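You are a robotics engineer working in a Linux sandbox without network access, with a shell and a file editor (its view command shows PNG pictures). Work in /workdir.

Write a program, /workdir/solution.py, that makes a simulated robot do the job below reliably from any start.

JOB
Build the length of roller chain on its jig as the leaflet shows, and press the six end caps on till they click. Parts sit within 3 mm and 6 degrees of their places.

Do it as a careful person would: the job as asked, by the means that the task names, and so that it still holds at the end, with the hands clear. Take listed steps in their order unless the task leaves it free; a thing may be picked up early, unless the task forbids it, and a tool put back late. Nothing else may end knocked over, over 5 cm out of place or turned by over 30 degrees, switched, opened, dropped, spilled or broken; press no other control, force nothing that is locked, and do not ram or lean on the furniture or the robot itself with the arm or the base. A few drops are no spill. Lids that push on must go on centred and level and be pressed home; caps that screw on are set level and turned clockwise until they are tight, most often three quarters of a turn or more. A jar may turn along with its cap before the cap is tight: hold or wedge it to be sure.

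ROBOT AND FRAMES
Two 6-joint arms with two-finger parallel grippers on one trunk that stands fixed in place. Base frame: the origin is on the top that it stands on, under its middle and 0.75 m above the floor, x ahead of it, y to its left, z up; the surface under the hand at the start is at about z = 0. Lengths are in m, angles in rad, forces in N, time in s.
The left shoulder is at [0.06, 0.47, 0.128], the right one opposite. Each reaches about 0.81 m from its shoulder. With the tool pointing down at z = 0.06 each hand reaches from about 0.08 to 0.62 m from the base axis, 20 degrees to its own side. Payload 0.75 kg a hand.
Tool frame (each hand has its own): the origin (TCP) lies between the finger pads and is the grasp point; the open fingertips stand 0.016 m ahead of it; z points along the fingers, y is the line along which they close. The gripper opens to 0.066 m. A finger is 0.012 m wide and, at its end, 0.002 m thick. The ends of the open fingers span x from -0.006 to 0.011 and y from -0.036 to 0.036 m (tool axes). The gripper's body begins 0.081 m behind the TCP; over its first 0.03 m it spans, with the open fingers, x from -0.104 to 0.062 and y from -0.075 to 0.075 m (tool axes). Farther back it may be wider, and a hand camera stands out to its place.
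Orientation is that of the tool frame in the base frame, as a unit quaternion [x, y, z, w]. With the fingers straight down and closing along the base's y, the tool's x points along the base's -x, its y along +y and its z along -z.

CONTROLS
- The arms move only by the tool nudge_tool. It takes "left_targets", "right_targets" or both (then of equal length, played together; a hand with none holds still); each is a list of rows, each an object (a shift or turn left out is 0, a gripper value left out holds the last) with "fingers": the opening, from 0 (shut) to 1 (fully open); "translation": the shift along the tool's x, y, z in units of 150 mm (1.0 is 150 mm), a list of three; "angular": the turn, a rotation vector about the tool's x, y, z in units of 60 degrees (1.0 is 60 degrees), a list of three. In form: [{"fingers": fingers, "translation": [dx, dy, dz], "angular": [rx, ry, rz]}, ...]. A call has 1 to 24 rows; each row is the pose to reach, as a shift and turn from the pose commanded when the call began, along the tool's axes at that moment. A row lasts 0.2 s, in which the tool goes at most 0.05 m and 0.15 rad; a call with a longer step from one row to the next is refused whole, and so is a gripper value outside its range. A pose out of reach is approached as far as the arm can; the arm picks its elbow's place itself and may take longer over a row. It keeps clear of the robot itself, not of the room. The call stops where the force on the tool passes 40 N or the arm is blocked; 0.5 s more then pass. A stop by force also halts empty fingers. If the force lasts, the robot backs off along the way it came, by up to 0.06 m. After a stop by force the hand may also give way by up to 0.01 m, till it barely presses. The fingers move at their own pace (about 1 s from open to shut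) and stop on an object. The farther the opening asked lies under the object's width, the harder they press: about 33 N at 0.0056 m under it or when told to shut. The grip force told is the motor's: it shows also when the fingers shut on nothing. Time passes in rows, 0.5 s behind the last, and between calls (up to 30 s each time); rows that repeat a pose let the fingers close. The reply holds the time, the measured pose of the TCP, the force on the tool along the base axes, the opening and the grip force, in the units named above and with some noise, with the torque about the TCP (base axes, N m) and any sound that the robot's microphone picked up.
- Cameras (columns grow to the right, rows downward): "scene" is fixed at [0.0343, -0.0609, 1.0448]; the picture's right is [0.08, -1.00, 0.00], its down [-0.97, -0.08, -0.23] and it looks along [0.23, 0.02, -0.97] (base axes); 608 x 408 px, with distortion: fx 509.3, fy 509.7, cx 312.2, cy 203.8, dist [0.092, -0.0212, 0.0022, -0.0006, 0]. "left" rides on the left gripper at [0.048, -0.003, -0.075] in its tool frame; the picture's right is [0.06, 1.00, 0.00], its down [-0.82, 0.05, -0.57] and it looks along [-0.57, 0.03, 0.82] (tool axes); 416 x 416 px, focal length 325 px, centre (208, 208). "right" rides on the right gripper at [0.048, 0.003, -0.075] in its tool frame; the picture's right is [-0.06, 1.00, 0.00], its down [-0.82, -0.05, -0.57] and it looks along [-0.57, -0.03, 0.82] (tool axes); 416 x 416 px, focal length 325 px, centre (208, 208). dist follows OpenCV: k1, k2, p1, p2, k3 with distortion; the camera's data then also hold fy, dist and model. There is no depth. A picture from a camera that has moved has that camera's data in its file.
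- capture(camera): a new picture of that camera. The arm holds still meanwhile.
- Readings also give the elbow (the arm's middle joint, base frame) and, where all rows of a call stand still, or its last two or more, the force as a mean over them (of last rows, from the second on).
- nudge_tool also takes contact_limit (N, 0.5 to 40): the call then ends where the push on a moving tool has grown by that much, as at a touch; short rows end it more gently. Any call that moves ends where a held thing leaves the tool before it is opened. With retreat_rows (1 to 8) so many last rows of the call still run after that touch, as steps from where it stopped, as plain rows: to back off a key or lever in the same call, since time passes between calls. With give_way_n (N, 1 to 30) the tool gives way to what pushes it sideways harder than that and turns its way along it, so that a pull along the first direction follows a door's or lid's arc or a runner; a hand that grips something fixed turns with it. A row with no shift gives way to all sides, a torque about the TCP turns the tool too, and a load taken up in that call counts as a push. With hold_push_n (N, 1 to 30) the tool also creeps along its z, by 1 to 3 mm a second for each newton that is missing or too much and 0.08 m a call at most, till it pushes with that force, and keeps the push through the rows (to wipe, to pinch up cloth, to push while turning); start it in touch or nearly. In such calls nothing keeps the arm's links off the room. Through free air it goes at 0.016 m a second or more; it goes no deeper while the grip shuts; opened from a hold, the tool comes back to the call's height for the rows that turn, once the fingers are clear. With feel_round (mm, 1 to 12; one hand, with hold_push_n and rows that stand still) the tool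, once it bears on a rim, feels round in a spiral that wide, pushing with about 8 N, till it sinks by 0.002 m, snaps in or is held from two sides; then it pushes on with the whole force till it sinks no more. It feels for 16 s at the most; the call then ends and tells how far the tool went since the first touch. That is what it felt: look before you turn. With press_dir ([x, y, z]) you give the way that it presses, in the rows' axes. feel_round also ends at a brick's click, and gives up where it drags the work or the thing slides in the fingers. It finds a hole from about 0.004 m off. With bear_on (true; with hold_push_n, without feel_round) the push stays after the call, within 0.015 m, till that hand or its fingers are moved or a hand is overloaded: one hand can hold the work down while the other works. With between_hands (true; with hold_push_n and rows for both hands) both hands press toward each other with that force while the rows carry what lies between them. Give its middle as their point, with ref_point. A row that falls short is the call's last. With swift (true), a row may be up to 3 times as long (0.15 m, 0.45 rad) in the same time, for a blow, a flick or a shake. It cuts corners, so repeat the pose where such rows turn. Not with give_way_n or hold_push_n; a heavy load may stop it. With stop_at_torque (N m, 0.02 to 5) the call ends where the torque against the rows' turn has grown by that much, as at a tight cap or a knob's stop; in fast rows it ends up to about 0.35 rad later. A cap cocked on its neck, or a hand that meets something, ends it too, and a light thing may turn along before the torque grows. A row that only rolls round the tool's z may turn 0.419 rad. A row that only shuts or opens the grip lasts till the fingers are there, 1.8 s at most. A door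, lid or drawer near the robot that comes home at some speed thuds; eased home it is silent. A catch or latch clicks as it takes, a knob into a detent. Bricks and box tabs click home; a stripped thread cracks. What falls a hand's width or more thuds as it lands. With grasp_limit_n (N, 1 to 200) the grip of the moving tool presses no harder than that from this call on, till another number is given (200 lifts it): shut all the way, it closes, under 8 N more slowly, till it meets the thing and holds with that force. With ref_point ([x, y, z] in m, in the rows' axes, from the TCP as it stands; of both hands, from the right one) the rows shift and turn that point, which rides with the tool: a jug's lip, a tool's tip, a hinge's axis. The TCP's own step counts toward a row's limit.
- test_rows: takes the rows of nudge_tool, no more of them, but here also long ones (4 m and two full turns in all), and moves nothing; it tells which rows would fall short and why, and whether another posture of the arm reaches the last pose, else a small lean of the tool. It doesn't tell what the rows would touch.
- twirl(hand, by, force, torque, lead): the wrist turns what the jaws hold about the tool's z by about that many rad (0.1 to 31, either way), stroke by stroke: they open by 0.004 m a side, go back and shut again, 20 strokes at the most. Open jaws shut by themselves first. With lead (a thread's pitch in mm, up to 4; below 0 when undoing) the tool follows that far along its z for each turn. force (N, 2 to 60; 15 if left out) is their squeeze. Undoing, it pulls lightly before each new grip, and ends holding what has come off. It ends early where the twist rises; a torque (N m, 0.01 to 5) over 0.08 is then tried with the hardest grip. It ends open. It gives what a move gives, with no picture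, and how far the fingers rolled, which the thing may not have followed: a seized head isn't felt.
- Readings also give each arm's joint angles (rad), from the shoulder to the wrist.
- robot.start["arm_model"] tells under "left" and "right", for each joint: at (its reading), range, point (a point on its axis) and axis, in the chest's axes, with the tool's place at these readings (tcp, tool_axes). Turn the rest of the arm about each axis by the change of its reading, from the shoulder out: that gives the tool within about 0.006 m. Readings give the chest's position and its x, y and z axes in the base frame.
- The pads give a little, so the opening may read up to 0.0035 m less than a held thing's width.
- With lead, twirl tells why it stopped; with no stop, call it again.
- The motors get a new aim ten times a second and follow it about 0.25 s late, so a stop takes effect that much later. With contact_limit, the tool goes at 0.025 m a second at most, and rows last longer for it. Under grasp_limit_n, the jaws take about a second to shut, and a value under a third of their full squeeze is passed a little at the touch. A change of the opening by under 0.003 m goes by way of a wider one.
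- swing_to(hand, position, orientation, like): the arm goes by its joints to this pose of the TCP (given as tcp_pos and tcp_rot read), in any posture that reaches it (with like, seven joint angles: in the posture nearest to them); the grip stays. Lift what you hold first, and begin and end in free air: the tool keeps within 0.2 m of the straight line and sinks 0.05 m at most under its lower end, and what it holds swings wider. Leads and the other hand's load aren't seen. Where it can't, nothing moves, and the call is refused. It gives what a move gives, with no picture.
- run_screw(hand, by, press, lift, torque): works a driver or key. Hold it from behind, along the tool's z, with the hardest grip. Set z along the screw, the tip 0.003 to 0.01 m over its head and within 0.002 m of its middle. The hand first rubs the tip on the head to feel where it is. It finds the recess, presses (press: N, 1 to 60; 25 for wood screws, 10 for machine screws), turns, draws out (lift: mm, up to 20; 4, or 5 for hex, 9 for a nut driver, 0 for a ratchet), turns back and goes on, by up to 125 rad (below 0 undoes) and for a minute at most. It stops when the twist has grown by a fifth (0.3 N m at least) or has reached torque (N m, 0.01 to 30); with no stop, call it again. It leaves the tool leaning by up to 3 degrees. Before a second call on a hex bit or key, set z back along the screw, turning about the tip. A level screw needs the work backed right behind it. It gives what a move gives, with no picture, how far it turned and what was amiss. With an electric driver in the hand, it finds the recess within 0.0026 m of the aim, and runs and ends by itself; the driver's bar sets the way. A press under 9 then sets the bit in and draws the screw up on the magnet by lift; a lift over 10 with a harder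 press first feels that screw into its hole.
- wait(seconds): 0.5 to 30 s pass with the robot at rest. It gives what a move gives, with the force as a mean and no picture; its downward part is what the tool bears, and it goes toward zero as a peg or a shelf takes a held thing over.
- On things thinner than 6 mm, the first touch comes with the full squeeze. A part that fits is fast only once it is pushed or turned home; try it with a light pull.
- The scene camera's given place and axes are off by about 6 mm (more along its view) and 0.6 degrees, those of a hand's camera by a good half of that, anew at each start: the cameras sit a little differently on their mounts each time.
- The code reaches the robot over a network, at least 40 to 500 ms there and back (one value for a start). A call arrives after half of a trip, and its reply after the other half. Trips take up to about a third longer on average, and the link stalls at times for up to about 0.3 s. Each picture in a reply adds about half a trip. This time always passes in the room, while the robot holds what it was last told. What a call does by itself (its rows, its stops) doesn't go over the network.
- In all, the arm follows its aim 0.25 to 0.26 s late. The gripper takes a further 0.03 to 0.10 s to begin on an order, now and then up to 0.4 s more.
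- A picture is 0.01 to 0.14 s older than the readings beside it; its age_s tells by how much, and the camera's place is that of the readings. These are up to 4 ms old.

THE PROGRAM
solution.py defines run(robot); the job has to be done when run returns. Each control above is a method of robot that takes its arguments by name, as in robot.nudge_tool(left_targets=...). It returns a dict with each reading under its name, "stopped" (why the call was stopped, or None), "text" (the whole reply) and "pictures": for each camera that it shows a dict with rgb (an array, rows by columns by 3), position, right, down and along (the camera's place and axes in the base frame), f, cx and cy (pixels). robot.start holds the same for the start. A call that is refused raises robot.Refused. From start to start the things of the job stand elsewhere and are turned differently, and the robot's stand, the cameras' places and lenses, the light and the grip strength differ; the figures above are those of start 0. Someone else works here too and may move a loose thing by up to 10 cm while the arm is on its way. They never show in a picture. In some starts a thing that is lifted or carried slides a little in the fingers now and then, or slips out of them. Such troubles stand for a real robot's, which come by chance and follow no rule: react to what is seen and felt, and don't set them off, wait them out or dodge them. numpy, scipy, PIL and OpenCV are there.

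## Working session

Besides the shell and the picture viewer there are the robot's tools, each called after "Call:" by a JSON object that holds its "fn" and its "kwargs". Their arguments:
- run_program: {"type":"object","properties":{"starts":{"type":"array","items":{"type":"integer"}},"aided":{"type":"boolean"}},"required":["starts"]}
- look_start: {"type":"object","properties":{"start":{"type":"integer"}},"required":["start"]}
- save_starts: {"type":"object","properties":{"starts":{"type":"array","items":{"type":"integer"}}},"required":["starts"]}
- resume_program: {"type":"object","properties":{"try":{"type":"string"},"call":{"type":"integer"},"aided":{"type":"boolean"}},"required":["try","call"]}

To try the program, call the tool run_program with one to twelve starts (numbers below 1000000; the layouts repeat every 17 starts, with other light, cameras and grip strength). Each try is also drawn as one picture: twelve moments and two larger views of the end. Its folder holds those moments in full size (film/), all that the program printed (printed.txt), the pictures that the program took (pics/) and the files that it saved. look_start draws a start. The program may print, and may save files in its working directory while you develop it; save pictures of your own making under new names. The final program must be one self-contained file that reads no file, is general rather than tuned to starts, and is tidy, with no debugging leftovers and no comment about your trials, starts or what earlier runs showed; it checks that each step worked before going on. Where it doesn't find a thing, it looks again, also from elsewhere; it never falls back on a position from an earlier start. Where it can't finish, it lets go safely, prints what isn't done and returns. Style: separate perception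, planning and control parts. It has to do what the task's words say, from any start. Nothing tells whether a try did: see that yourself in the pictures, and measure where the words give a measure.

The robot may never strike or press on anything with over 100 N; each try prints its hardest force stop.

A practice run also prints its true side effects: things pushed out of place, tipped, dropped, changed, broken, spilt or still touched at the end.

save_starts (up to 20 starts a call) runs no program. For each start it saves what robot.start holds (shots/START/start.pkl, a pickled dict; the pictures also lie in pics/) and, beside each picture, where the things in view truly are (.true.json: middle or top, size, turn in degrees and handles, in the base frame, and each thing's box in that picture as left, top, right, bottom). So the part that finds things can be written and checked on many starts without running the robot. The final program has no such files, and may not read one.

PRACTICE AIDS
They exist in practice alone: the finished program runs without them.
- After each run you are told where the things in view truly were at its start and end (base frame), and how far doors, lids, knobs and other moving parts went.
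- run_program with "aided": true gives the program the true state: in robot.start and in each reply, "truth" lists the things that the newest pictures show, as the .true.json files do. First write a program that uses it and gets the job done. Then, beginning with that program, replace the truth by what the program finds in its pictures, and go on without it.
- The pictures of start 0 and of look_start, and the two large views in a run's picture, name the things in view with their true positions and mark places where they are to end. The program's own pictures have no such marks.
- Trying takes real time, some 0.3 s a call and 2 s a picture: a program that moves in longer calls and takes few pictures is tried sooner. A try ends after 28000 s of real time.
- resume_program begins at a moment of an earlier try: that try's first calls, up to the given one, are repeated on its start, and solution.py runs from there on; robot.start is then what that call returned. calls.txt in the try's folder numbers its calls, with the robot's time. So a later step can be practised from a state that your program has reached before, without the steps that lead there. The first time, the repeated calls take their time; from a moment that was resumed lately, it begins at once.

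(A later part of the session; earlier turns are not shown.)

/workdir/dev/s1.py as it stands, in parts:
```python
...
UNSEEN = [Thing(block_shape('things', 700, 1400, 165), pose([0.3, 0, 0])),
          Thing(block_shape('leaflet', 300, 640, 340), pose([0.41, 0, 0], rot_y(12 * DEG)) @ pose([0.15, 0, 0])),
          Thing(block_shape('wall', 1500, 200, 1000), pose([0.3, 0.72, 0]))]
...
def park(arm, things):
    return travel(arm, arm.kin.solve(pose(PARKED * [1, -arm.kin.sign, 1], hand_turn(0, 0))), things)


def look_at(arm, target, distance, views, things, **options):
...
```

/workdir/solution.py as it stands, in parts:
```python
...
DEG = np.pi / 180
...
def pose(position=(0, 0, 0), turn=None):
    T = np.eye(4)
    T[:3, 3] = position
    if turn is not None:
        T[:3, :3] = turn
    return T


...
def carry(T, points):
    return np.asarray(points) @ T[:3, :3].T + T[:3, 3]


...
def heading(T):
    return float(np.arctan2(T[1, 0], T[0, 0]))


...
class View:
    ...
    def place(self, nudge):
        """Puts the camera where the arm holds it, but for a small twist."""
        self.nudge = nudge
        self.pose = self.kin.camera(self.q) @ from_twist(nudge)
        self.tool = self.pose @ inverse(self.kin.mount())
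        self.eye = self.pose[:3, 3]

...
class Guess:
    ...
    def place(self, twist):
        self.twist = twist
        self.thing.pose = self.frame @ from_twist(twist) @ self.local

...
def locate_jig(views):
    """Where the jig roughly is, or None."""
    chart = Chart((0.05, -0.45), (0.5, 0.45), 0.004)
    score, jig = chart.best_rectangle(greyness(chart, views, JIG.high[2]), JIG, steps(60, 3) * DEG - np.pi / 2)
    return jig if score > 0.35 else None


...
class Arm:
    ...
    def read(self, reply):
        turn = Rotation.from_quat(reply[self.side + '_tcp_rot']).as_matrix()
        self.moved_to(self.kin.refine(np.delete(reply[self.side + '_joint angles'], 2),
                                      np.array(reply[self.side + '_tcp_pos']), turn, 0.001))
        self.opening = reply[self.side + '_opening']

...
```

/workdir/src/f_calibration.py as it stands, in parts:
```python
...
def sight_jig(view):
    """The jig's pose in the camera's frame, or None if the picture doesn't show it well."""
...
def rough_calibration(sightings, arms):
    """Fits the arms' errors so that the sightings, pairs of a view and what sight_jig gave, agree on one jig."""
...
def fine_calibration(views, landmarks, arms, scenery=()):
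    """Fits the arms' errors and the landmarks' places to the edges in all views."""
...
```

```bash
cd /workdir; cat src/f_calibration.py src/h_planning.py src/i_control.py
```

```text
# ======================================================================================================
# Perception: the jig, and the arms' errors as the pictures of it show them
# ======================================================================================================

ACROSS = -np.pi / 2         # the jig and the trays lie roughly across the table
ON_TABLE = np.array([0.02, 0.02, 0, 0, 0, 0.1])


def sight_jig(view):
    """The jig's pose in the camera's frame, or None if the picture doesn't show it well."""
    chart = Chart(np.maximum(view.eye[:2] - 0.4, (0.03, -0.45)), np.minimum(view.eye[:2] + 0.4, (0.5, 0.45)), 2 * MM)
    if min(chart.places.shape[:2]) * chart.step < 0.3:
        return None
    score, T, scale = chart.best_outline(chart.outlines([view], JIG.high[2], 2 * MM), JIG,
                                         ACROSS + steps(30, 3) * DEG, 1 + steps(0.12, 0.04))
    if score < 0.15:
        return None
    jig = Thing(JIG, shifted(T, (T[:3, 3] + JIG.high[2] * UP - view.eye) * (1 / scale - 1)))
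    fit([view], [Guess(jig, [0.02] * 3 + [0.08] * 3)], (8, 6, 4, 3, 2))
    share, amount = support([view], jig)
    return inverse(view.pose) @ jig.pose if share > 0.7 and amount > 0.6 * len(JIG.rims) else None


def rough_calibration(sightings, arms):
    """Fits the arms' errors so that the sightings, pairs of a view and what sight_jig gave, agree on one jig."""
    for kin in arms:
        kin.errors = np.zeros(18)
    seen = np.array([view.kin.camera(view.q) @ local for view, local in sightings])
    place = np.r_[np.median(seen[:, :2, 3], 0), np.median([heading(T) for T in seen])]
    spread = np.concatenate([kin.SPREAD for kin in arms] + [[1.0, 1.0, 1.0]])
    noise = np.array([1 * MM, 1 * MM, 2 * MM, 0.02, 0.008, 0.004])
    for slack in (30, 15, 8, 5, 3, 2, 2, 2):
        jig = pose([*place[:2], 0], rot_z(place[2]))
        rows, misses = [np.diag(1 / spread)], [-np.concatenate([kin.errors for kin in arms] + [[0, 0, 0]]) / spread]
        for view, local in sightings:
            miss = to_twist(inverse(view.kin.camera(view.q) @ local) @ jig) / noise
            J = np.zeros((6, len(spread)))
            J[:, 18 * arms.index(view.kin):][:, :18] = adjoint(inverse(local)) @ view.kin.camera_by_errors(view.q)
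            J[:2, -3:-1], J[5, -1] = -jig[:2, :2].T, -1
            weight = 1 / (1 + (norm(miss) / slack / 2) ** 2)
            rows.append(J / noise[:, None] * weight)
            misses.append(miss * weight)
        change = np.linalg.lstsq(np.vstack(rows), np.concatenate(misses), rcond=None)[0]
        place = place + change[-3:]
        for i, kin in enumerate(arms):
            kin.errors = kin.errors + change[18 * i:18 * i + 18]
    return Thing(JIG, pose([*place[:2], 0], rot_z(place[2])))


def fine_calibration(views, landmarks, arms, scenery=()):
    """Fits the arms' errors and the landmarks' places to the edges in all views."""
    for reaches in ((5, 3), (2, 1.5, 1.5)):
        for view in views:
            view.reset()
        fit(views, [Guess(thing, ON_TABLE) for thing in landmarks], reaches, scenery, STEADY, arms)
    for view in views:
        view.reset()


# ======================================================================================================
# Planning: room for the arms, routes and places to look from
# ======================================================================================================

# Balls that cover a finger and the hand's body, with a margin that grows away from the fingertips (mm, tool axes).
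FINGER_BALLS = np.array([(x, y, z, radius) for z, far, near, y, radius in (
    (15.6, -1.2, 6.7, 1.0, 1.0), (12.5, -1.8, 6.8, 1.8, 2.2), (8, -2.6, 6.8, 2.9, 3.6), (2, -3.6, 6.9, 4.4, 5.2),
    (-6, -5, 7, 6.3, 7.2), (-16, -7, 7.2, 9, 9.5), (-28, -9.5, 8.5, 12.5, 12), (-44, -12, 11, 15.5, 15.5),
    (-63, -9, 9, 16, 19)) for x in (far, near)]) * MM
BODY_BALLS = np.array([(x, y, -90, 26) for x in (-9, 9) for y in (-62, -37, -12, 12, 37, 62)]
                      + [(x, y, z, 31) for x, z in ((-72, -127), (-89, -114)) for y in (-7, 7)]
                      + [(0, 0, -125, 41), (0, 0, -165, 45), (0, 0, -200, 50), (51, 0, -80, 19), (34, 0, -82, 15),
                         (-46, 0, -132, 24)]) * MM
FOREARM_RADIUS, UPPER_ARM_RADIUS = 0.05, 0.052
ARM_BASE, POLE = post_shape('arm base', (116, 84)), post_shape('pole', (66, 28), (48, 75), (22, 1000))
CLEAR_HEIGHT = 0.18         # nothing on the table but the leaflet reaches so high
SIGHT_ANGLE = 28 * DEG      # between the fingers and the middle of what they leave free of the picture


def hand_balls(opening, load=None):
    """Balls in the tool's frame; a load is a Thing whose pose is given in that frame."""
    finger = FINGER_BALLS + [0, opening / 2, 0, 0]
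    held = [] if load is None else [np.column_stack([carry(load.pose, load.shape.balls[:, :3]), load.shape.balls[:, 3]])]
    return np.vstack([finger, finger * [1, -1, 1, 1], BODY_BALLS] + held)


def gaps(points, radii, things, enough=0.03):
    """How much room each ball has to the table and to the things; exact only up to what is enough."""
    flat, radii = points.reshape(-1, 3), np.broadcast_to(radii, points.shape[:-1]).ravel()
    room = np.minimum(flat[:, 2] - radii, enough)
    low, high = flat.min(0) - radii.max() - enough, flat.max(0) + radii.max() + enough
    for thing in things:
        corners = carry(thing.pose, thing.shape.corners)
        own_low, own_high = corners.min(0), corners.max(0)
        if np.all(own_low < high) and np.all(own_high > low):
            near = np.flatnonzero(np.maximum(own_low - flat, flat - own_high).max(1) < radii + enough)
            if len(near):
                room[near] = np.minimum(room[near], thing.distance(flat[near]) - radii[near])
    return room.reshape(points.shape[:-1])


def room(kin, path, balls, things):
    """For each posture of the path, the least room that hand and forearm have to the things and to the robot."""
    chains = [kin.chain(q) for q in path]
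    elbows, wrists = (np.array([chain[1][i] for chain in chains]) for i in (2, 3))
    forearm = wrists[:, None] + np.linspace(0.2, 1, 5)[:, None] * (elbows - wrists)[:, None]
    true = np.array([carry(kin.tool(q), balls[:, :3]) for q in path])
    read = np.array([carry(chain[0], balls[:, :3]) for chain in chains])
    body = [Thing(POLE, pose()), Thing(ARM_BASE, pose(kin.shoulder * [1, 1, 0]))]
    upper = np.array([rot_z(kin.sign * q[0]) @ rot_y(q[1]) @ UP for q in path])[:, None]
    along = np.clip(((read - kin.shoulder) * upper).sum(2), 0, UPPER_ARM[2])[..., None]
    return np.min([gaps(true, balls[:, 3], things).min(1), gaps(read + 0.1 * UP, balls[:, 3], [
                       Thing(part.shape, shifted(part.pose, 0.1 * UP)) for part in body]).min(1),
                   gaps(forearm, FOREARM_RADIUS, list(things) + body[:1]).min(1),
                   (norm(read - kin.shoulder - along * upper) - balls[:, 3]).min(1) - UPPER_ARM_RADIUS], 0)


def strain(kin, q):
    """What a posture costs: near full stretch, a joint's end or a straight wrist the arm is less exact."""
    stretch = norm(kin.chain(q)[1][3] - kin.shoulder)
    spare = np.minimum(q - JOINT_LOW, JOINT_HIGH - q)
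    return (max(stretch - 0.54, 0) / 0.035) ** 2 + (np.maximum(1 - spare / 0.12, 0) ** 2).sum() \
        + (max(0.6 - q[4], 0) / 0.3) ** 2


def within_reach(kin, T):
    """The joint angles for this pose; where it is out of reach, those for a pose nearer to the shoulder."""
    wrist = T[:3, 3] - HAND_LENGTH * T[:3, 2] - kin.shoulder
    out = np.hypot(wrist[0], wrist[1])
    most = np.sqrt(max((WRIST_REACH - 0.008) ** 2 - wrist[2] ** 2, 0.01))
    return np.clip(kin.solve(shifted(T, wrist * [1, 1, 0] * min(most / out - 1, 0)), False), JOINT_LOW, JOINT_HIGH)


def rise(kin, q, balls, height):
    """The postures from q up to where the hand and its load are wholly above this height."""
    T = kin.tool(q)
    lack = height - (carry(T, balls[:, :3])[:, 2] - balls[:, 3]).min()
    return [q] + [within_reach(kin, shifted(T, h * UP)) for h in np.linspace(0, lack, max(int(lack / 0.02) + 2, 1))[1:]
                  if lack > 0]


def in_rows(kin, postures, step=0.03, turn=0.1):
    """A path through the postures, cut into rows that are no longer than this."""
    postures = np.array(postures)
    lengths = [0.0]
    for a, b in zip(postures, postures[1:]):
        twists = np.array([kin.jacobian(q) @ (b - a) for q in (a, (a + b) / 2, b)])
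        lengths.append(lengths[-1] + max(norm(twists[:, :3]).max() / step, norm(twists[:, 3:]).max() / turn,
                                         np.abs(b - a).max() / turn / 1.5, 1e-6))
    marks = np.linspace(0, lengths[-1], int(np.ceil(lengths[-1])) + 1)[1:]
    return np.column_stack([np.interp(marks, lengths, joint) for joint in postures.T])


def route(kin, start, goal, balls, things):
    """Rows that go up, over everything and down to the goal, or None. Close postures are joined directly."""
    def clear(postures, margin, floor):
        path = in_rows(kin, postures, 0.012, 0.06)
        lowest = min((carry(kin.tool(q), balls[:, :3])[:, 2] - balls[:, 3]).min() for q in path)
        ends = room(kin, [postures[0], postures[-1]], balls, things).min()
        return lowest > floor and room(kin, path, balls, things).min() > min(margin, ends - 0.002)

    if norm(kin.tool(start)[:3, 3] - kin.tool(goal)[:3, 3]) < 0.06 and clear([start, goal], 0.012, 0):
        return in_rows(kin, [start, goal])
    up, down = rise(kin, start, balls, CLEAR_HEIGHT + 0.01), rise(kin, goal, balls, CLEAR_HEIGHT + 0.01)[::-1]
    chance = np.random.default_rng(0)
    for attempt in range(150):
        stray = min(attempt, 30) / 30 * (chance.normal(size=6) * [0.3, 0.25, 0.3, 0.4, 0.4, 0.6] - [0, 0.3, 0, 0, 0, 0])
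        over = [up[-1], np.clip((up[-1] + down[0]) / 2 + stray, JOINT_LOW, JOINT_HIGH), down[0]]
        if clear(over, 0.015, CLEAR_HEIGHT - 0.012):
            return in_rows(kin, up + over + down)
    return None


def viewpoint(kin, q_now, target, height, things, earlier, tilts=(8, 22, 36), roll_worth=0.0):
    """A posture with the hand at this height, from which the camera sees the target from another side than in
    the earlier views, or None."""
    options = []
    for azimuth, tilt in grid(np.arange(-180, 180, 22.5), tilts) * DEG:
        turn = hand_turn(azimuth, tilt - SIGHT_ANGLE)
        sight = turn @ [-np.sin(SIGHT_ANGLE), 0, np.cos(SIGHT_ANGLE)]
        to_eye = turn @ kin.mount()[:3, 3]
        eye = target + sight * (height + to_eye[2] - target[2]) / sight[2]
        q = kin.solve(pose(eye - to_eye, turn))
        if q is not None:
            news = min([angle_between(sight, target - view.eye) + roll_worth * angle_between(turn[:, 1], view.tool[:3, 1])
                        for view in earlier] + [0.7 + roll_worth])
            hidden = any(thing.hides(target[None], eye, 0.004)[0] for thing in things
                         if thing.distance(target[None])[0] > 0.012)
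            options.append((0.05 * np.abs(q - q_now).max() + 0.1 * strain(kin, q) + hidden - news, tuple(q)))
    balls = hand_balls(FULL_OPENING)
    return next((np.array(q) for _, q in sorted(options) if room(kin, [np.array(q)], balls, things)[0] > 0.012), None)


# ======================================================================================================
# Control: the arms
# ======================================================================================================

DRAG = np.array([0.003, 0.008, 0.0065, 0.002, 0.0015, 0.001])       # how far a sliding joint trails its aim
STICK = np.array([0.0055, 0.014, 0.012, 0.0055, 0.0055, 0.0055])    # how far it may lie from it at rest
ROW_SHIFT, ROW_TURN, MOST_ROWS = 0.15, np.pi / 3, 24


class Arm:
    """Moves one hand to true poses. It keeps count of how far each motor's aim leads its joint (the slack)."""

    def __init__(self, rig, kinematics):
        self.rig, self.kin, self.side = rig, kinematics, kinematics.side
        self.q, self.slack = np.zeros(6), np.zeros(6)
        self.opening = FULL_OPENING

    def read(self, reply):
        turn = Rotation.from_quat(reply[self.side + '_tcp_rot']).as_matrix()
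        self.moved_to(self.kin.refine(np.delete(reply[self.side + '_joint angles'], 2),
                                      np.array(reply[self.side + '_tcp_pos']), turn, 0.001))
        self.opening = reply[self.side + '_opening']

    def moved_to(self, q):
        self.slack, self.q = self.slack - (q - self.q) * self.q.any(), q

    def look(self):
        picture = self.rig.call('capture', camera=self.side)['pictures'][self.side]
        T = camera_pose(picture) @ inverse(self.kin.given_mount)
        self.moved_to(self.kin.refine(self.q, T[:3, 3], T[:3, :3], 0.0001))
        return View(picture, self.kin, self.q, self.opening)

    @property
    def tool(self):
        return self.kin.tool(self.q)

    def send(self, aims, opening=None, touching=False, **options):
        """Plays these joint aims, one a row. Returns whether the call ran to its end."""
        start, before = inverse(self.kin.read_pose(self.q + self.slack)), self.q
        rows = []
        for aim in aims:
            twist = to_twist(start @ self.kin.read_pose(aim))
            rows.append({'translation': (twist[:3] / ROW_SHIFT).tolist(), 'angular': (twist[3:] / ROW_TURN).tolist()})
            if opening is not None:
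                rows[-1]['fingers'] = float(np.clip(opening / FULL_OPENING, 0, 1))
        reply = self.rig.call('nudge_tool', **{self.side + '_targets': rows}, **options)
        if reply['stopped'] or 'out of reach' in reply['text']:
            self.slack = np.zeros(6)
            return False
        self.slack = aims[-1] - self.q
        if not touching:
            way, last = np.sign(self.q - before), aims[-1] - aims[max(len(aims) - 3, 0)]
            slid = (np.abs(self.q - before) > 0.0025) & (way * last >= 0)
            self.slack = np.clip(self.slack + 0.45 * slid * (way * DRAG - self.slack), -1.2 * STICK, 1.2 * STICK)
        return True

    def follow(self, path, opening=None, touching=False, **options):
        """Goes through these joint angles, one a row, leading each joint by its drag."""
        for first in range(0, len(path), MOST_ROWS - 1):
            aims, at, lead = [], self.q, self.slack
            for q in path[first:first + MOST_ROWS - 1]:
                moving = np.abs(q - at) > 0.25 * DRAG + 0.0007
                lead = np.where(moving, np.sign(q - at) * DRAG, lead if aims else 0)
                at = np.where(moving, q, at)
                aims.append(q + lead)
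            if not self.send(aims + aims[-1:], opening, touching, **options):
                return False
        return True

    def line(self, goal, step=0.02, turn=0.1, **options):
        """A straight move, in rows of this length and this turn."""
        start = self.tool
        twist = to_twist(inverse(start) @ goal)
        count = int(np.ceil(max(norm(twist[:3]) / step, norm(twist[3:]) / turn, 1)))
        return self.follow([self.kin.solve(between(start, goal, (i + 1) / count), False) for i in range(count)],
                           **options)

    def miss(self, goal, points, dip=False):
        """How far points that ride with the tool lie from where the goal puts them; with dip, as they will
        lie once the shoulder alone has brought them to the goal's height."""
        q = self.q + (self.dip_to(goal, points) if dip else 0)
        return carry(self.kin.tool(q), points) - carry(goal, points)

    def dip_to(self, goal, points):
        """The shoulder's turn that brings the points to the goal's height."""
        shoulder = np.array([0, 0.01, 0, 0, 0, 0])
        now, turned, wanted = (carry(T, points)[:, 2].mean() for T in (self.tool, self.kin.tool(self.q + shoulder), goal))
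        return shoulder * (wanted - now) / (turned - now)

    def aim(self, goal, points, within=0.35 * MM, dip=False, tries=12):
        """Brings the points over their places with the wrist alone, whose steps are the finest."""
        urge = np.zeros(3)
        for _ in range(tries):
            miss = self.miss(goal, points, dip)[:, :2]
            if norm(miss).max() < within:
                break
            now = carry(self.tool, points)
            slopes = np.array([(carry(self.kin.tool(self.q + 1e-3 * step), points) - now)[:, :2].ravel() / 1e-3
                               for step in np.eye(6)[3:]]).T
            turn = np.linalg.solve(slopes.T @ slopes + 0.008 ** 2 * np.eye(3), -slopes.T @ miss.ravel())
            moving = np.abs(turn) * np.abs(slopes).max(0) > 0.45 * within
            lead = np.sign(turn) * np.maximum(np.abs(turn) + DRAG[3:], 0.6 * STICK[3:]) + urge * (urge * turn > 0)
            before = self.q
            self.send([self.q + np.r_[0, 0, 0, lead * moving]] * 2)
            stuck = moving & (np.sign(turn) * (self.q - before)[3:] < 0.3 * np.abs(turn))
            urge = np.where(stuck, urge * (urge * turn > 0) + 0.0013 * np.sign(turn), 0.5 * urge)
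        return norm(self.miss(goal, points, dip)[:, :2]).max()

    def dip(self, goal, points, step=1.5 * MM, **options):
        """Lowers the points to the goal's height with the shoulder alone, so that the aim is kept."""
        turn = self.dip_to(goal, points)
        count = int(np.ceil(abs(self.miss(goal, points)[:, 2].mean()) / step)) + 1
        lead = np.sign(turn) * DRAG
        return self.send([self.q + lead + turn * min(i + 1, count) / count for i in range(count + 1)][-MOST_ROWS:],
                         touching=True, **options)

    def set_fingers(self, opening, **options):
        self.send([self.q + self.slack] * 2, opening, True, **options)


class Rig:
    """The robot: both arms, kept up to date with every reply."""

    def __init__(self, robot):
        self.robot, self.heard = robot, []
        self.arms = [Arm(self, Kinematics(side)) for side in SIDES]
        for arm in self.arms:
            arm.read(robot.start)
            arm.kin.given_mount = inverse(arm.kin.read_pose(arm.q)) @ camera_pose(robot.start['pictures'][arm.side])

    def call(self, name, **arguments):
        reply = getattr(self.robot, name)(**arguments)
        if 'left_tcp_pos' in reply:
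            for arm in self.arms:
                arm.read(reply)
        if reply.get('heard'):
            self.heard.append(str(reply['heard']))
        return reply
```

```bash
cd /workdir; cat dev/lib.py dev/devwrap.py dev/s1.py dev/fake.py dev/t3.py dev/t4.py
```

```text
"""Loads the sources into this namespace, plus helpers for logs."""
import sys, glob, pickle, time, os
sys.path.insert(0,'/workdir/dev')
for _f in sorted(glob.glob('/workdir/src/*.py')): exec(compile(open(_f).read(),_f,'exec'))
from geo import tile
np.set_printoptions(suppress=True,linewidth=200,precision=2)
CAL10 = dict(left=[2.9,-0.5,-1.3,1.4,0.5,0.7, -0.8,1.4,5.4,10.7,7.5,-3.5, 5.3,1.3,2.3,2.5,-5.5,0.1],
           right=[-2.7,1.3,0,0.5,-1.6,0.5, 10.6,-12.5,-2.5,-49.7,25.4,16.5, 2.3,1.9,1.2,-4.4,13.0,0.9])
def cam_pose(p):
    return pose(p['position'],Rotation.from_matrix(np.array([p['right'],p['down'],p['along']]).T).as_matrix())
def read_q(kin,r):
    s=kin.side
    return kin.refine(np.delete(r[s+'_joint angles'],2),np.array(r[s+'_tcp_pos']),Rotation.from_quat(r[s+'_tcp_rot']).as_matrix(),0.001)
def old_views(run,kins=None):
    L=pickle.load(open(f'/workdir/runs/{run}/log.pkl','rb'))
    if kins is None:
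        kins={s:Kinematics(s) for s in SIDES}
        st=L[0][2] if 'left' in L[0][2].get('pictures',{}) else pickle.load(open('/workdir/shots/%s/start.pkl'%run.split('start')[1],'rb'))
        for s,k in kins.items(): k.given_mount=inverse(k.read_pose(read_q(k,st)))@cam_pose(st['pictures'][s])
    out=[]; last=L[0][2]
    for i,(n,kw,r) in enumerate(L):
        if n=='capture':
            s=kw['camera']
            if s=='scene': continue
            k=kins[s]; p=r['pictures'][s]; T=cam_pose(p)@inverse(k.given_mount)
            v=View(p,k,k.refine(read_q(k,last),T[:3,3],T[:3,:3],0.0001),last[s+'_opening']); v.truth=r.get('truth'); v.n=i; v.opening=last[s+'_opening']; v.raw=p['rgb']; out.append(v)
        elif 'left_tcp_pos' in r: last=r
    return kins,out
def draw(v,things,k=1,scenery=None,mask=False,crop=None,label=None):
    im=cv2.resize(getattr(v,'raw',v.rgb),None,fx=k,fy=k,interpolation=cv2.INTER_CUBIC)
    if mask:
        m=cv2.resize(v.free,None,fx=k,fy=k,interpolation=cv2.INTER_NEAREST); im[cv2.morphologyEx(m,cv2.MORPH_GRADIENT,np.ones((2,2),np.uint8))>0]=(255,0,0)
    for t in things:
        for u in v.project(carry(t.pose,v.edges(t,things if scenery is None else scenery)[0])): cv2.circle(im,tuple(np.round(((u+0.5)*k-0.5)*16).astype(int)),8 if k<2 else 14,(0,255,0),-1,cv2.LINE_AA,4)
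    if crop is not None:
        c=np.clip((v.project(np.array(crop[0]))*k).astype(int),crop[1]//2,416*k-crop[1]//2); h=crop[1]//2
        im=im[c[1]-h:c[1]+h,c[0]-h:c[0]+h]
    im=np.ascontiguousarray(im[::-1,::-1])
    cv2.putText(im,str(getattr(v,'n','')) if label is None else label,(3,14),0,0.5,(255,0,0),1)
    return im
def read_log(run,decode=True):
    d=run if os.path.isdir(run) else glob.glob(f'/workdir/runs/{run}*')[0]
    f=open(d+'/log.pkl','rb'); L=[]
    while True:
        try: n,kw,r=pickle.load(f)
        except Exception: return L
        if decode:
            for p in r['pictures'].values(): p['rgb']=cv2.imdecode(np.frombuffer(p['rgb'],np.uint8),cv2.IMREAD_COLOR)
        L.append((n,kw,r))
def log_views(run,errors=None):
    L=read_log(run); st=L[0][2]; kins={s:Kinematics(s) for s in SIDES}; out=[]; last=st; truth={}
    for s,k in kins.items():
        k.given_mount=inverse(k.read_pose(read_q(k,st)))@cam_pose(st['pictures'][s])
        if errors is not None: k.errors=errors[s]
    for i,(n,kw,r) in enumerate(L):
        for t in r.get('truth') or []: truth[(t['name'],round(t['centre'][0]*100),round(t['centre'][1]*100))]=t
        if n=='capture' and kw['camera']!='scene':
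            s=kw['camera']; k=kins[s]; p=r['pictures'][s]; T=cam_pose(p)@inverse(k.given_mount)
            v=View(p,k,k.refine(read_q(k,last),T[:3,3],T[:3,:3],0.0001),last[s+'_opening']); v.truth=r.get('truth'); v.n=i; v.raw=p['rgb']; out.append(v)
        elif 'left_tcp_pos' in r: last=r
    return kins,out,list(truth.values())
def top(a): return np.ascontiguousarray(a[::-1,::-1])


# ---- development logging (not part of the final program) ----
import pickle as _pickle, time as _time, traceback as _traceback
_run = run


class _Logged:
    def __init__(self, robot):
        self._robot, self.start, self.Refused = robot, robot.start, robot.Refused
        self._file, self.count = open('log.pkl', 'wb'), 0
        self._put('start', {}, robot.start)
        globals()['DEV'] = self

    def _put(self, name, arguments, reply):
        reply = dict(reply)
        reply['pictures'] = {k: dict(p, rgb=cv2.imencode('.png', np.asarray(p['rgb'], np.uint8))[1].tobytes())
                             for k, p in reply.get('pictures', {}).items()}
        if reply.get('truth'): self.truth = reply['truth']
        _pickle.dump((name, arguments, reply), self._file); self._file.flush()

    def __getattr__(self, name):
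        def call(**arguments):
            reply = getattr(self._robot, name)(**arguments)
            self.count += 1
            self._put(name, arguments, reply)
            if reply.get('stopped') or 'out of reach' in reply['text']:
                print('   !! #%d' % self.count, reply.get('stopped'), [l for l in reply['text'].split('\n') if 'out of reach' in l])
            if reply.get('heard'): print('   heard #%d' % self.count, reply['heard'])
            return reply
        return call


def run(robot):
    np.set_printoptions(suppress=True, linewidth=200, precision=1)
    t0, c0 = _time.time(), _time.process_time()
    logged = _Logged(robot)
    try: _run(logged)
    finally: print('calls %d real %.0f cpu %.0f' % (logged.count, _time.time() - t0, _time.process_time() - c0))


PARKED = np.array([0.29, 0.45, 0.3])
UNSEEN = [Thing(block_shape('things', 700, 1400, 165), pose([0.3, 0, 0])),
          Thing(block_shape('leaflet', 300, 640, 340), pose([0.41, 0, 0], rot_y(12 * DEG)) @ pose([0.15, 0, 0])),
          Thing(block_shape('wall', 1500, 200, 1000), pose([0.3, 0.72, 0]))]


def travel(arm, q, things):
    path = route(arm.kin, arm.q, q, hand_balls(FULL_OPENING), things)
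    if path is None:
        print('no route', arm.side, arm.q, q)
        return False
    return arm.follow(path, FULL_OPENING)


def park(arm, things):
    return travel(arm, arm.kin.solve(pose(PARKED * [1, -arm.kin.sign, 1], hand_turn(0, 0))), things)


def look_at(arm, target, distance, views, things, **options):
    earlier = [v for v in views if v.shows(target[None])[0] and norm(v.eye - target) < (0.55 if options else 0.42)
               and (v.kin is arm.kin or not options)]
    q = viewpoint(arm.kin, arm.q, target, distance, things, earlier, **options)
    if q is None:
        print('no viewpoint', arm.side, target)
    elif travel(arm, q, things):
        views.append(arm.look())


def run(robot):
    rig = Rig(robot)
    views = []
    for arm in rig.arms:
        park(arm, UNSEEN)
    rig.call('capture', camera='scene')
    for arm in rig.arms:
        for row, y in enumerate((0.54, 0.42, 0.3, 0.18, 0.06)):
            for x in (0.45, 0.3, 0.15 if y < 0.35 else 0.21)[::1 - 2 * (row % 2)]:
                look_at(arm, np.array([x, -arm.kin.sign * y, 0]), 0.205, views, UNSEEN)
        park(arm, UNSEEN)
    jig = locate_jig(views)
    print('jig', jig.pose[:3, 3] * 1000, heading(jig.pose) / DEG)
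    for arm in rig.arms:
        for i in range(10):
            look_at(arm, carry(jig.pose, [(0.02, -0.02)[i % 2], 0, 0.02]), (0.205, 0.205, 0.25)[i % 3], views, UNSEEN,
                    tilts=(5, 20, 35, 48), roll_worth=0.5)
        park(arm, UNSEEN)
    print(calibrate(views, jig, [arm.kin for arm in rig.arms]), jig.pose[:3, 3] * 1000, heading(jig.pose) / DEG)
    for arm in rig.arms:
        print(arm.kin.errors * 1000)
"""A kinematic stand-in for the robot, to test motion code offline."""
from lib import *
class Fake:
    class Refused(Exception): pass
    def __init__(s,n):
        s.start=pickle.load(open(f'/workdir/shots/{n}/start.pkl','rb')); s.k={x:Kinematics(x) for x in SIDES}; s.q={x:read_q(s.k[x],s.start) for x in SIDES}
        s.m={x:inverse(s.k[x].read_pose(s.q[x]))@cam_pose(s.start['pictures'][x]) for x in SIDES}; s.rows=0; s.calls=0; s.trace=[]
    def nudge_tool(s,**kw):
        s.calls+=1
        for x in SIDES:
            T0=s.k[x].read_pose(s.q[x]); P=T0
            for r in kw.get(x+'_targets',[]):
                T=T0@from_twist(np.r_[np.array(r['translation'])*0.15,np.array(r['angular'])*np.pi/3]); d=to_twist(inverse(P)@T); P=T; s.rows+=1
                assert norm(d[:3])<0.05 and norm(d[3:])<0.15,d
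                s.q[x]=s.k[x].solve(T,False); s.trace.append((x,T[:3,3]))
        r=dict(stopped=None,text='')
        for x in SIDES:
            T=s.k[x].read_pose(s.q[x]); r[x+'_tcp_pos']=T[:3,3]; r[x+'_tcp_rot']=Rotation.from_matrix(T[:3,:3]).as_quat(); r[x+'_joint angles']=np.insert(s.q[x],2,0); r[x+'_opening']=0.066
        return r
    def capture(s,camera):
        if camera=='scene': return dict(stopped=None,text='')
        C=s.k[camera].read_pose(s.q[camera])@s.m[camera]
        return dict(stopped=None,text='',pictures={camera:dict(s.start['pictures'][camera],position=C[:3,3],right=C[:3,0],down=C[:3,1],along=C[:3,2])})
from fake import *
import lib
exec(open('s1.py').read(),lib.__dict__)
ALL=[]
def lj(views):
    ALL.extend(views)
    return Thing(JIG,pose([0.28,float(sys.argv[2]),0],rot_z(-np.pi/2)))
lib.locate_jig=lj
def cal(views,jig,arms):
    for v in views:
        z=v.tool[:3,2]; print(v.kin.side,v.tool[:3,3]*1000,'az %.0f lean %.0f'%(np.arctan2(-v.tool[0,1],v.tool[1,1])/DEG,np.arcsin(v.tool[2,0])/-DEG),v.q)
    ch=Chart((-0.05,-0.7),(0.65,0.7),0.002)
    n=sum(np.isfinite(l)*(norm(ch.places-v.eye)<0.42) for l,v in zip(ch.lay(views,[v.free for v in views],0),views))
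    im=cv2.applyColorMap((np.clip(n,0,6)*42).astype(np.uint8),cv2.COLORMAP_JET)[::-1,::-1]; cv2.imwrite('/tmp/a.png',im)
lib.calibrate=cal
f=Fake(int(sys.argv[1])); t=time.time(); lib.run(f); print(f.rows,f.calls,time.time()-t,min(p[2] for _,p in f.trace))
from lib import *
for d in sorted(glob.glob('/workdir/runs/015*')):
    kins,V,truth=log_views(d); arms=list(kins.values()); t=time.time()
    S=[(v,l) for v in V if abs(v.eye[1])<0.35 for l in [sight_jig(v)] if l is not None]
    jig=rough_calibration(S,arms); t=time.time()-t
    res=[norm((v.kin.camera(v.q)@l)[:3,3]-jig.pose[:3,3])*1000 for v,l in S]
    print(d[-3:],'%.0fs'%t,jig.pose[:2,3]*1000,'%.1f'%(heading(jig.pose)/DEG),' '.join('%s%d:%.0f'%(v.kin.side[0],V.index(v),r) for (v,l),r in zip(S,res)))
    fine_calibration(V,[jig],arms)
    for k in arms: print('    ',np.round(k.errors*1000).astype(int))
    pickle.dump(({s:k.errors for s,k in kins.items()},jig.pose),open(d+'/cal.pkl','wb'))
kins,V,_=log_views('015_start105')
tile([draw(v,[]) for v in V[:8]],4)
```

```bash
cd /workdir; cat dev/e6lib.py dev/e11run.py dev/geo.py; ls runs
```

```text
JIG = pose([0.2612, 0.0495, 0.021], rot_z(89.8 * DEG))
def slot(i, z=0): return JIG @ pose([(i - 2.5) * 0.03175, 0, z])
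ENDS = np.array([[0.015875, 0, 0], [-0.015875, 0, 0]])
def near(rig, name, xy):
    c = [t for t in rig.truth if t['name'] == name]
    t = min(c, key=lambda t: norm(np.array(t['centre'][:2]) - xy)); return t
def show(rig, name, xy):
    rig.snap('scene')
    try: t = near(rig, name, xy); print('   truth', t['centre'], t['yaw'], t['tilt'], t['foot_top_z'])
    except ValueError: print('   truth none')
def state(a, tag): print(tag, '#%d' % (len(a.rig.log) - 1), 'p', a.tool[:3, 3] * 1000, 'open %.1f' % (a.opening * 1000), 'grip', a.grip_force, 'F', a.force, 'slack', a.slack * 1000)
def up(T, h): return shifted(T, [0, 0, h])
def flip_to(P, az):
    return P @ pose(turn=rot_z(np.pi)) if np.cos(heading(P) - az - np.pi / 2) < 0 else P
def pick(rig, a, P, G, opening, back=0.06, lift=0.05, **kw):
    T = P @ G
    pre = T @ pose([0, 0, -back])
    a.line(up(pre, max(0, 0.22 - pre[2, 3])), 0.03, opening=opening); a.line(pre); rig.snap(a.side)
    a.line(T @ pose([0, 0, -0.006]), 0.01); a.line(T, 0.003)
    print('aim', a.aim(T, [[0, 0.02, 0.005], [0, -0.02, 0.005]]) * 1000, a.tries); rig.snap(a.side)
    G = inverse(P) @ a.tool
    a.set_fingers(0, **kw); state(a, 'gripped'); rig.snap(a.side)
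    a.line(up(T, lift), 0.01); state(a, 'lifted'); rig.snap(a.side)
    return G
def insert(rig, a, S, G, name, pts0, depth, dip=0.005):
    """S: pose of the part when it first touches"""
    pts = carry(inverse(G), pts0)
    a.line(up(S, 0.02) @ G, 0.015); rig.snap(a.side)
    a.line(up(S, 0.008) @ G, 0.004); a.line(up(S, 0.002) @ G, 0.002)
    print('aim', a.aim(S @ G, pts, dip=True) * 1000, a.tries, a.miss(S @ G, pts)[0] * 1000); rig.snap(a.side)
    show(rig, name, S[:2, 3])
    a.dip(up(S, -dip) @ G, pts); state(a, 'dipped'); print(a.miss(S @ G, pts)[0] * 1000); rig.snap(a.side)
    a.line(up(S, -depth) @ G, 0.002 if depth < 0.02 else 0.005, touching=True); state(a, 'down'); print(a.miss(S @ G, pts)[0] * 1000); rig.snap(a.side)
    show(rig, name, S[:2, 3])
    a.send([a.q] * 2, touching=True)
    a.set_fingers(a.opening + 0.008); state(a, 'opened'); rig.snap(a.side)
def look(rig, a):
    for y, lean, az, z in [(0.08, 0, 0, 0.2), (0.02, 40, 0, 0.18), (0.06, 30, -50, 0.19)]:
        a.line(pose([0.25, y, z], hand_turn(az * DEG, lean * DEG)), opening=0.066); rig.snap(a.side)
ONE = np.zeros((1, 3))
def main(rig):
    L, R = rig.arms['left'], rig.arms['right']
    global JIG; JIG = shifted(JIG, [-0.001, 0, 0])
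    for name, xy, s, az, lean, depth in [('outer plate', (0.206, 0.423), 4.5, 0, 0, 0.035)]:
        L.line(up(L.tool, 0.22 - L.tool[2, 3]))
        L.line(pose([xy[0] + 0.03, xy[1], 0.22], hand_turn(az * DEG, 0.)), 0.03, opening=0.066)
        rig.snap('scene'); rig.snap('left'); t = near(rig, name, xy)
        P = flip_to(pose(t['centre'][:2] + [t['foot_top_z'][0]], rot_z(t['yaw'] * DEG)), az * DEG)
        G = pose([0, 0, 0.0], hand_turn(-np.pi / 2, lean * DEG)) @ pose([-0.0028, 0, -0.0166])
        T = P @ G
        L.line(up(T, 0.05), opening=0.058); L.line(up(T, 0.008), 0.01); L.line(up(T, 0.003), 0.002); state(L, 'over')
        L.aim(T, [[0, 0.02, 0.016], [0, -0.02, 0.016]]); rig.snap('left')
        for dz in [0.001, 0, -0.001, -0.002, -0.003]:
            L.line(up(T, dz), 0.001, touching=True); state(L, 'touch')
        rig.snap('left')
        G = inverse(P) @ L.tool
        L.set_fingers(0); state(L, 'gripped'); rig.snap('left')
        L.line(up(T, 0.04), 0.01); rig.snap('left')
        if L.opening < 0.01: return
        L.line(up(L.tool, 0.2 - L.tool[2, 3]))
        insert(rig, L, slot(s, 0.135), G, name, ENDS, depth, 0.007)
        L.line(up(L.tool, 0.2 - L.tool[2, 3]), 0.01); rig.snap('left')
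        show(rig, name, slot(s)[:2, 3])
    look(rig, L)
    L.line(pose([0.3, 0.35, 0.25], hand_turn(0, 0)))
    for xy, s, az, lean, h in [((0.26, -0.17), 0, 0, 30, 0.09), ((0.264, -0.234), 1, 90, 10, 0.1), ((0.267, -0.299), 2, 45, 20, 0.1)]:
        name = 'conveyor roller'
        R.line(pose([xy[0], xy[1], 0.22], hand_turn(az * DEG, lean * DEG)), 0.03, opening=0.066)
        rig.snap('scene'); rig.snap('right'); t = near(rig, name, xy)
        if norm(np.array(t['centre'][:2]) - xy) > 0.003: print('moved', t['centre'])
        P = pose(t['centre'][:2] + [t['foot_top_z'][0]], rot_z(az * DEG))
        G = pose([0, 0, h], hand_turn(0, lean * DEG)) @ pose([-0.0028, 0, -0.004])
        G = pick(rig, R, P, G, 0.04, lift=0.04)
        R.line(up(R.tool, 0.28 - R.tool[2, 3]))
        insert(rig, R, pose(slot(s, 0.135)[:3, 3], rot_z(az * DEG)), G, name, ONE, 0.105, 0.007)
        R.line(up(R.tool, 0.22 - R.tool[2, 3]), 0.01); rig.snap('right')
        show(rig, name, slot(s)[:2, 3])
    for xy, s, az, lean in [((0.158, -0.176), 0, 0, 0), ((0.162, -0.241), 1, 0, 25)]:
        name = 'end cap'
        R.line(pose([xy[0], xy[1], 0.22], hand_turn(az * DEG, lean * DEG)), 0.03, opening=0.066)
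        rig.snap('scene'); rig.snap('right'); t = near(rig, name, xy)
        P = pose(t['centre'][:2] + [t['foot_top_z'][0]], rot_z(az * DEG))
        G = pose([0, 0, 0.009], hand_turn(0, lean * DEG)) @ pose([-0.0028, 0, -0.011])
        G = pick(rig, R, P, G, 0.036, lift=0.04)
        R.line(up(R.tool, 0.22 - R.tool[2, 3]))
        S = pose(slot(s, 0.135)[:3, 3], rot_z(az * DEG)); a = R; pts = carry(inverse(G), ONE)
        a.line(up(S, 0.02) @ G, 0.015); rig.snap(a.side)
        a.line(up(S, 0.008) @ G, 0.004); a.line(up(S, 0.002) @ G, 0.002)
        print('aim', a.aim(S @ G, pts, dip=True) * 1000, a.tries, a.miss(S @ G, pts)[0] * 1000); rig.snap(a.side)
        a.dip(up(S, -0.005) @ G, pts); state(a, 'dipped'); print(a.miss(S @ G, pts)[0] * 1000); rig.snap(a.side)
        for d in [0.008, 0.011, 0.015, 0.02]:
            a.line(up(S, -d) @ G, 0.002, touching=True); state(a, 'down'); print(a.miss(S @ G, pts)[0] * 1000)
        rig.snap(a.side); show(rig, name, S[:2, 3])
        a.send([a.q] * 2, touching=True)
        a.set_fingers(a.opening + 0.008); rig.snap(a.side)
        R.line(up(R.tool, 0.2 - R.tool[2, 3]), 0.01); rig.snap('right')
        show(rig, name, slot(s)[:2, 3])
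    R.line(pose([0.22, 0.02, 0.2], hand_turn(0, 0.6)), opening=0.066); rig.snap('right')
import pickle, numpy as np, cv2
from scipy.spatial.transform import Rotation as Rot
def camR(p): 
    R=np.array([p['right'],p['down'],p['along']],float).T
    u,_,vt=np.linalg.svd(R); return u@vt
def proj(p,X,R=None,t=None):
    R=camR(p) if R is None else R; t=np.array(p['position']) if t is None else t
    c=(np.atleast_2d(X)-t)@R
    x=c[:,:2]/c[:,2:]
    if 'dist' in p and p['dist'] is not None:
        k1,k2,p1,p2,k3=p['dist'][:5]; r2=(x**2).sum(1); a,b=x.T
        g=1+k1*r2+k2*r2**2+k3*r2**3
        x=np.c_[a*g+2*p1*a*b+p2*(r2+2*a*a), b*g+p1*(r2+2*b*b)+2*p2*a*b]
    return x*[p['f'],p.get('fy',p['f'])]+[p['cx'],p['cy']]
def load(d):
    return pickle.load(open(f'/workdir/runs/{d}/log.pkl','rb'))
def shots(d):
    """(camera, picture, last readings, previous readings, truth) for each capture."""
    L=load(d); out=[]; last=L[0][2]; prev=last
    for n,kw,r in L:
        if n=='capture': out.append((kw['camera'],r['pictures'][kw['camera']],last,prev,r.get('truth')))
        elif 'left_tcp_pos' in r: prev=last; last=r
    return out
def tile(ims,cols,out='/tmp/a.png'):
    h,w=ims[0].shape[:2]; rows=(len(ims)+cols-1)//cols
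    W=np.zeros((rows*h,cols*w,3),np.uint8)
    for i,m in enumerate(ims): W[i//cols*h:i//cols*h+m.shape[0],i%cols*w:i%cols*w+m.shape[1]]=m if m.ndim==3 else m[...,None]
    cv2.imwrite(out,W[...,::-1])
002_start1
003_start3
005_start10
005_start27
005_start44
006_start10
007_start10
008_start10
009_start10
010_start10
011_start10
012_start10
013_start10
014_start10
015_start102
015_start103
015_start104
015_start105
015_start106
015_start107
015_start108
015_start109
015_start110
```

View /workdir/start0/pics/000_scene.png

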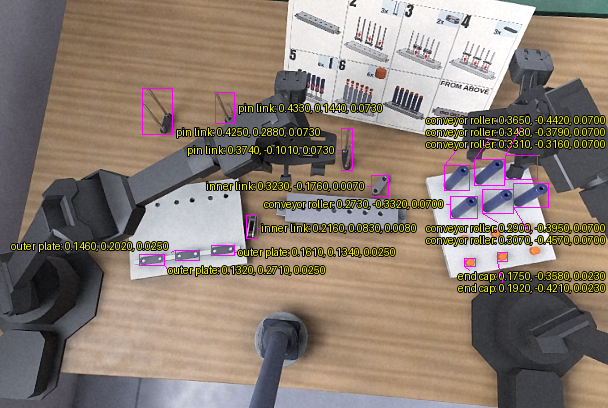

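```bash
cd /workdir; python - <<'E'
s=open('dev/s1.py').read()
i=s.index("    jig = locate_jig(views)")
s=s[:i]+'''    kins = [arm.kin for arm in rig.arms]
    sightings = [(v, l) for v in views if abs(v.eye[1]) < 0.35 for l in [sight_jig(v)] if l is not None]
    for arm in rig.arms:
        for i in range(9):
            jig = rough_calibration(sightings, kins)
            for v in views: v.place(v.nudge)
            look_at(arm, carry(jig.pose, [(0.02, -0.02)[i % 2], 0, 0.02]), (0.205, 0.205, 0.25)[i % 3], views, UNSEEN,
                    tilts=(5, 20, 35, 48), roll_worth=0.5)
            l = sight_jig(views[-1])
            if l is not None: sightings.append((views[-1], l))
        park(arm, UNSEEN)
    jig = rough_calibration(sightings, kins)
    fine_calibration(views, [jig], kins)
    print(len(sightings), jig.pose[:3, 3] * 1000, heading(jig.pose) / DEG)
    import pickle
    pickle.dump(({k.side: k.errors for k in kins}, jig.pose), open('cal.pkl', 'wb'))
'''
open('dev/s1.py','w').write(s)
E
cat src/*.py dev/s1.py dev/devwrap.py > solution.py; python -c "import ast;ast.parse(open('solution.py').read())"
```

```text
(no output)
```

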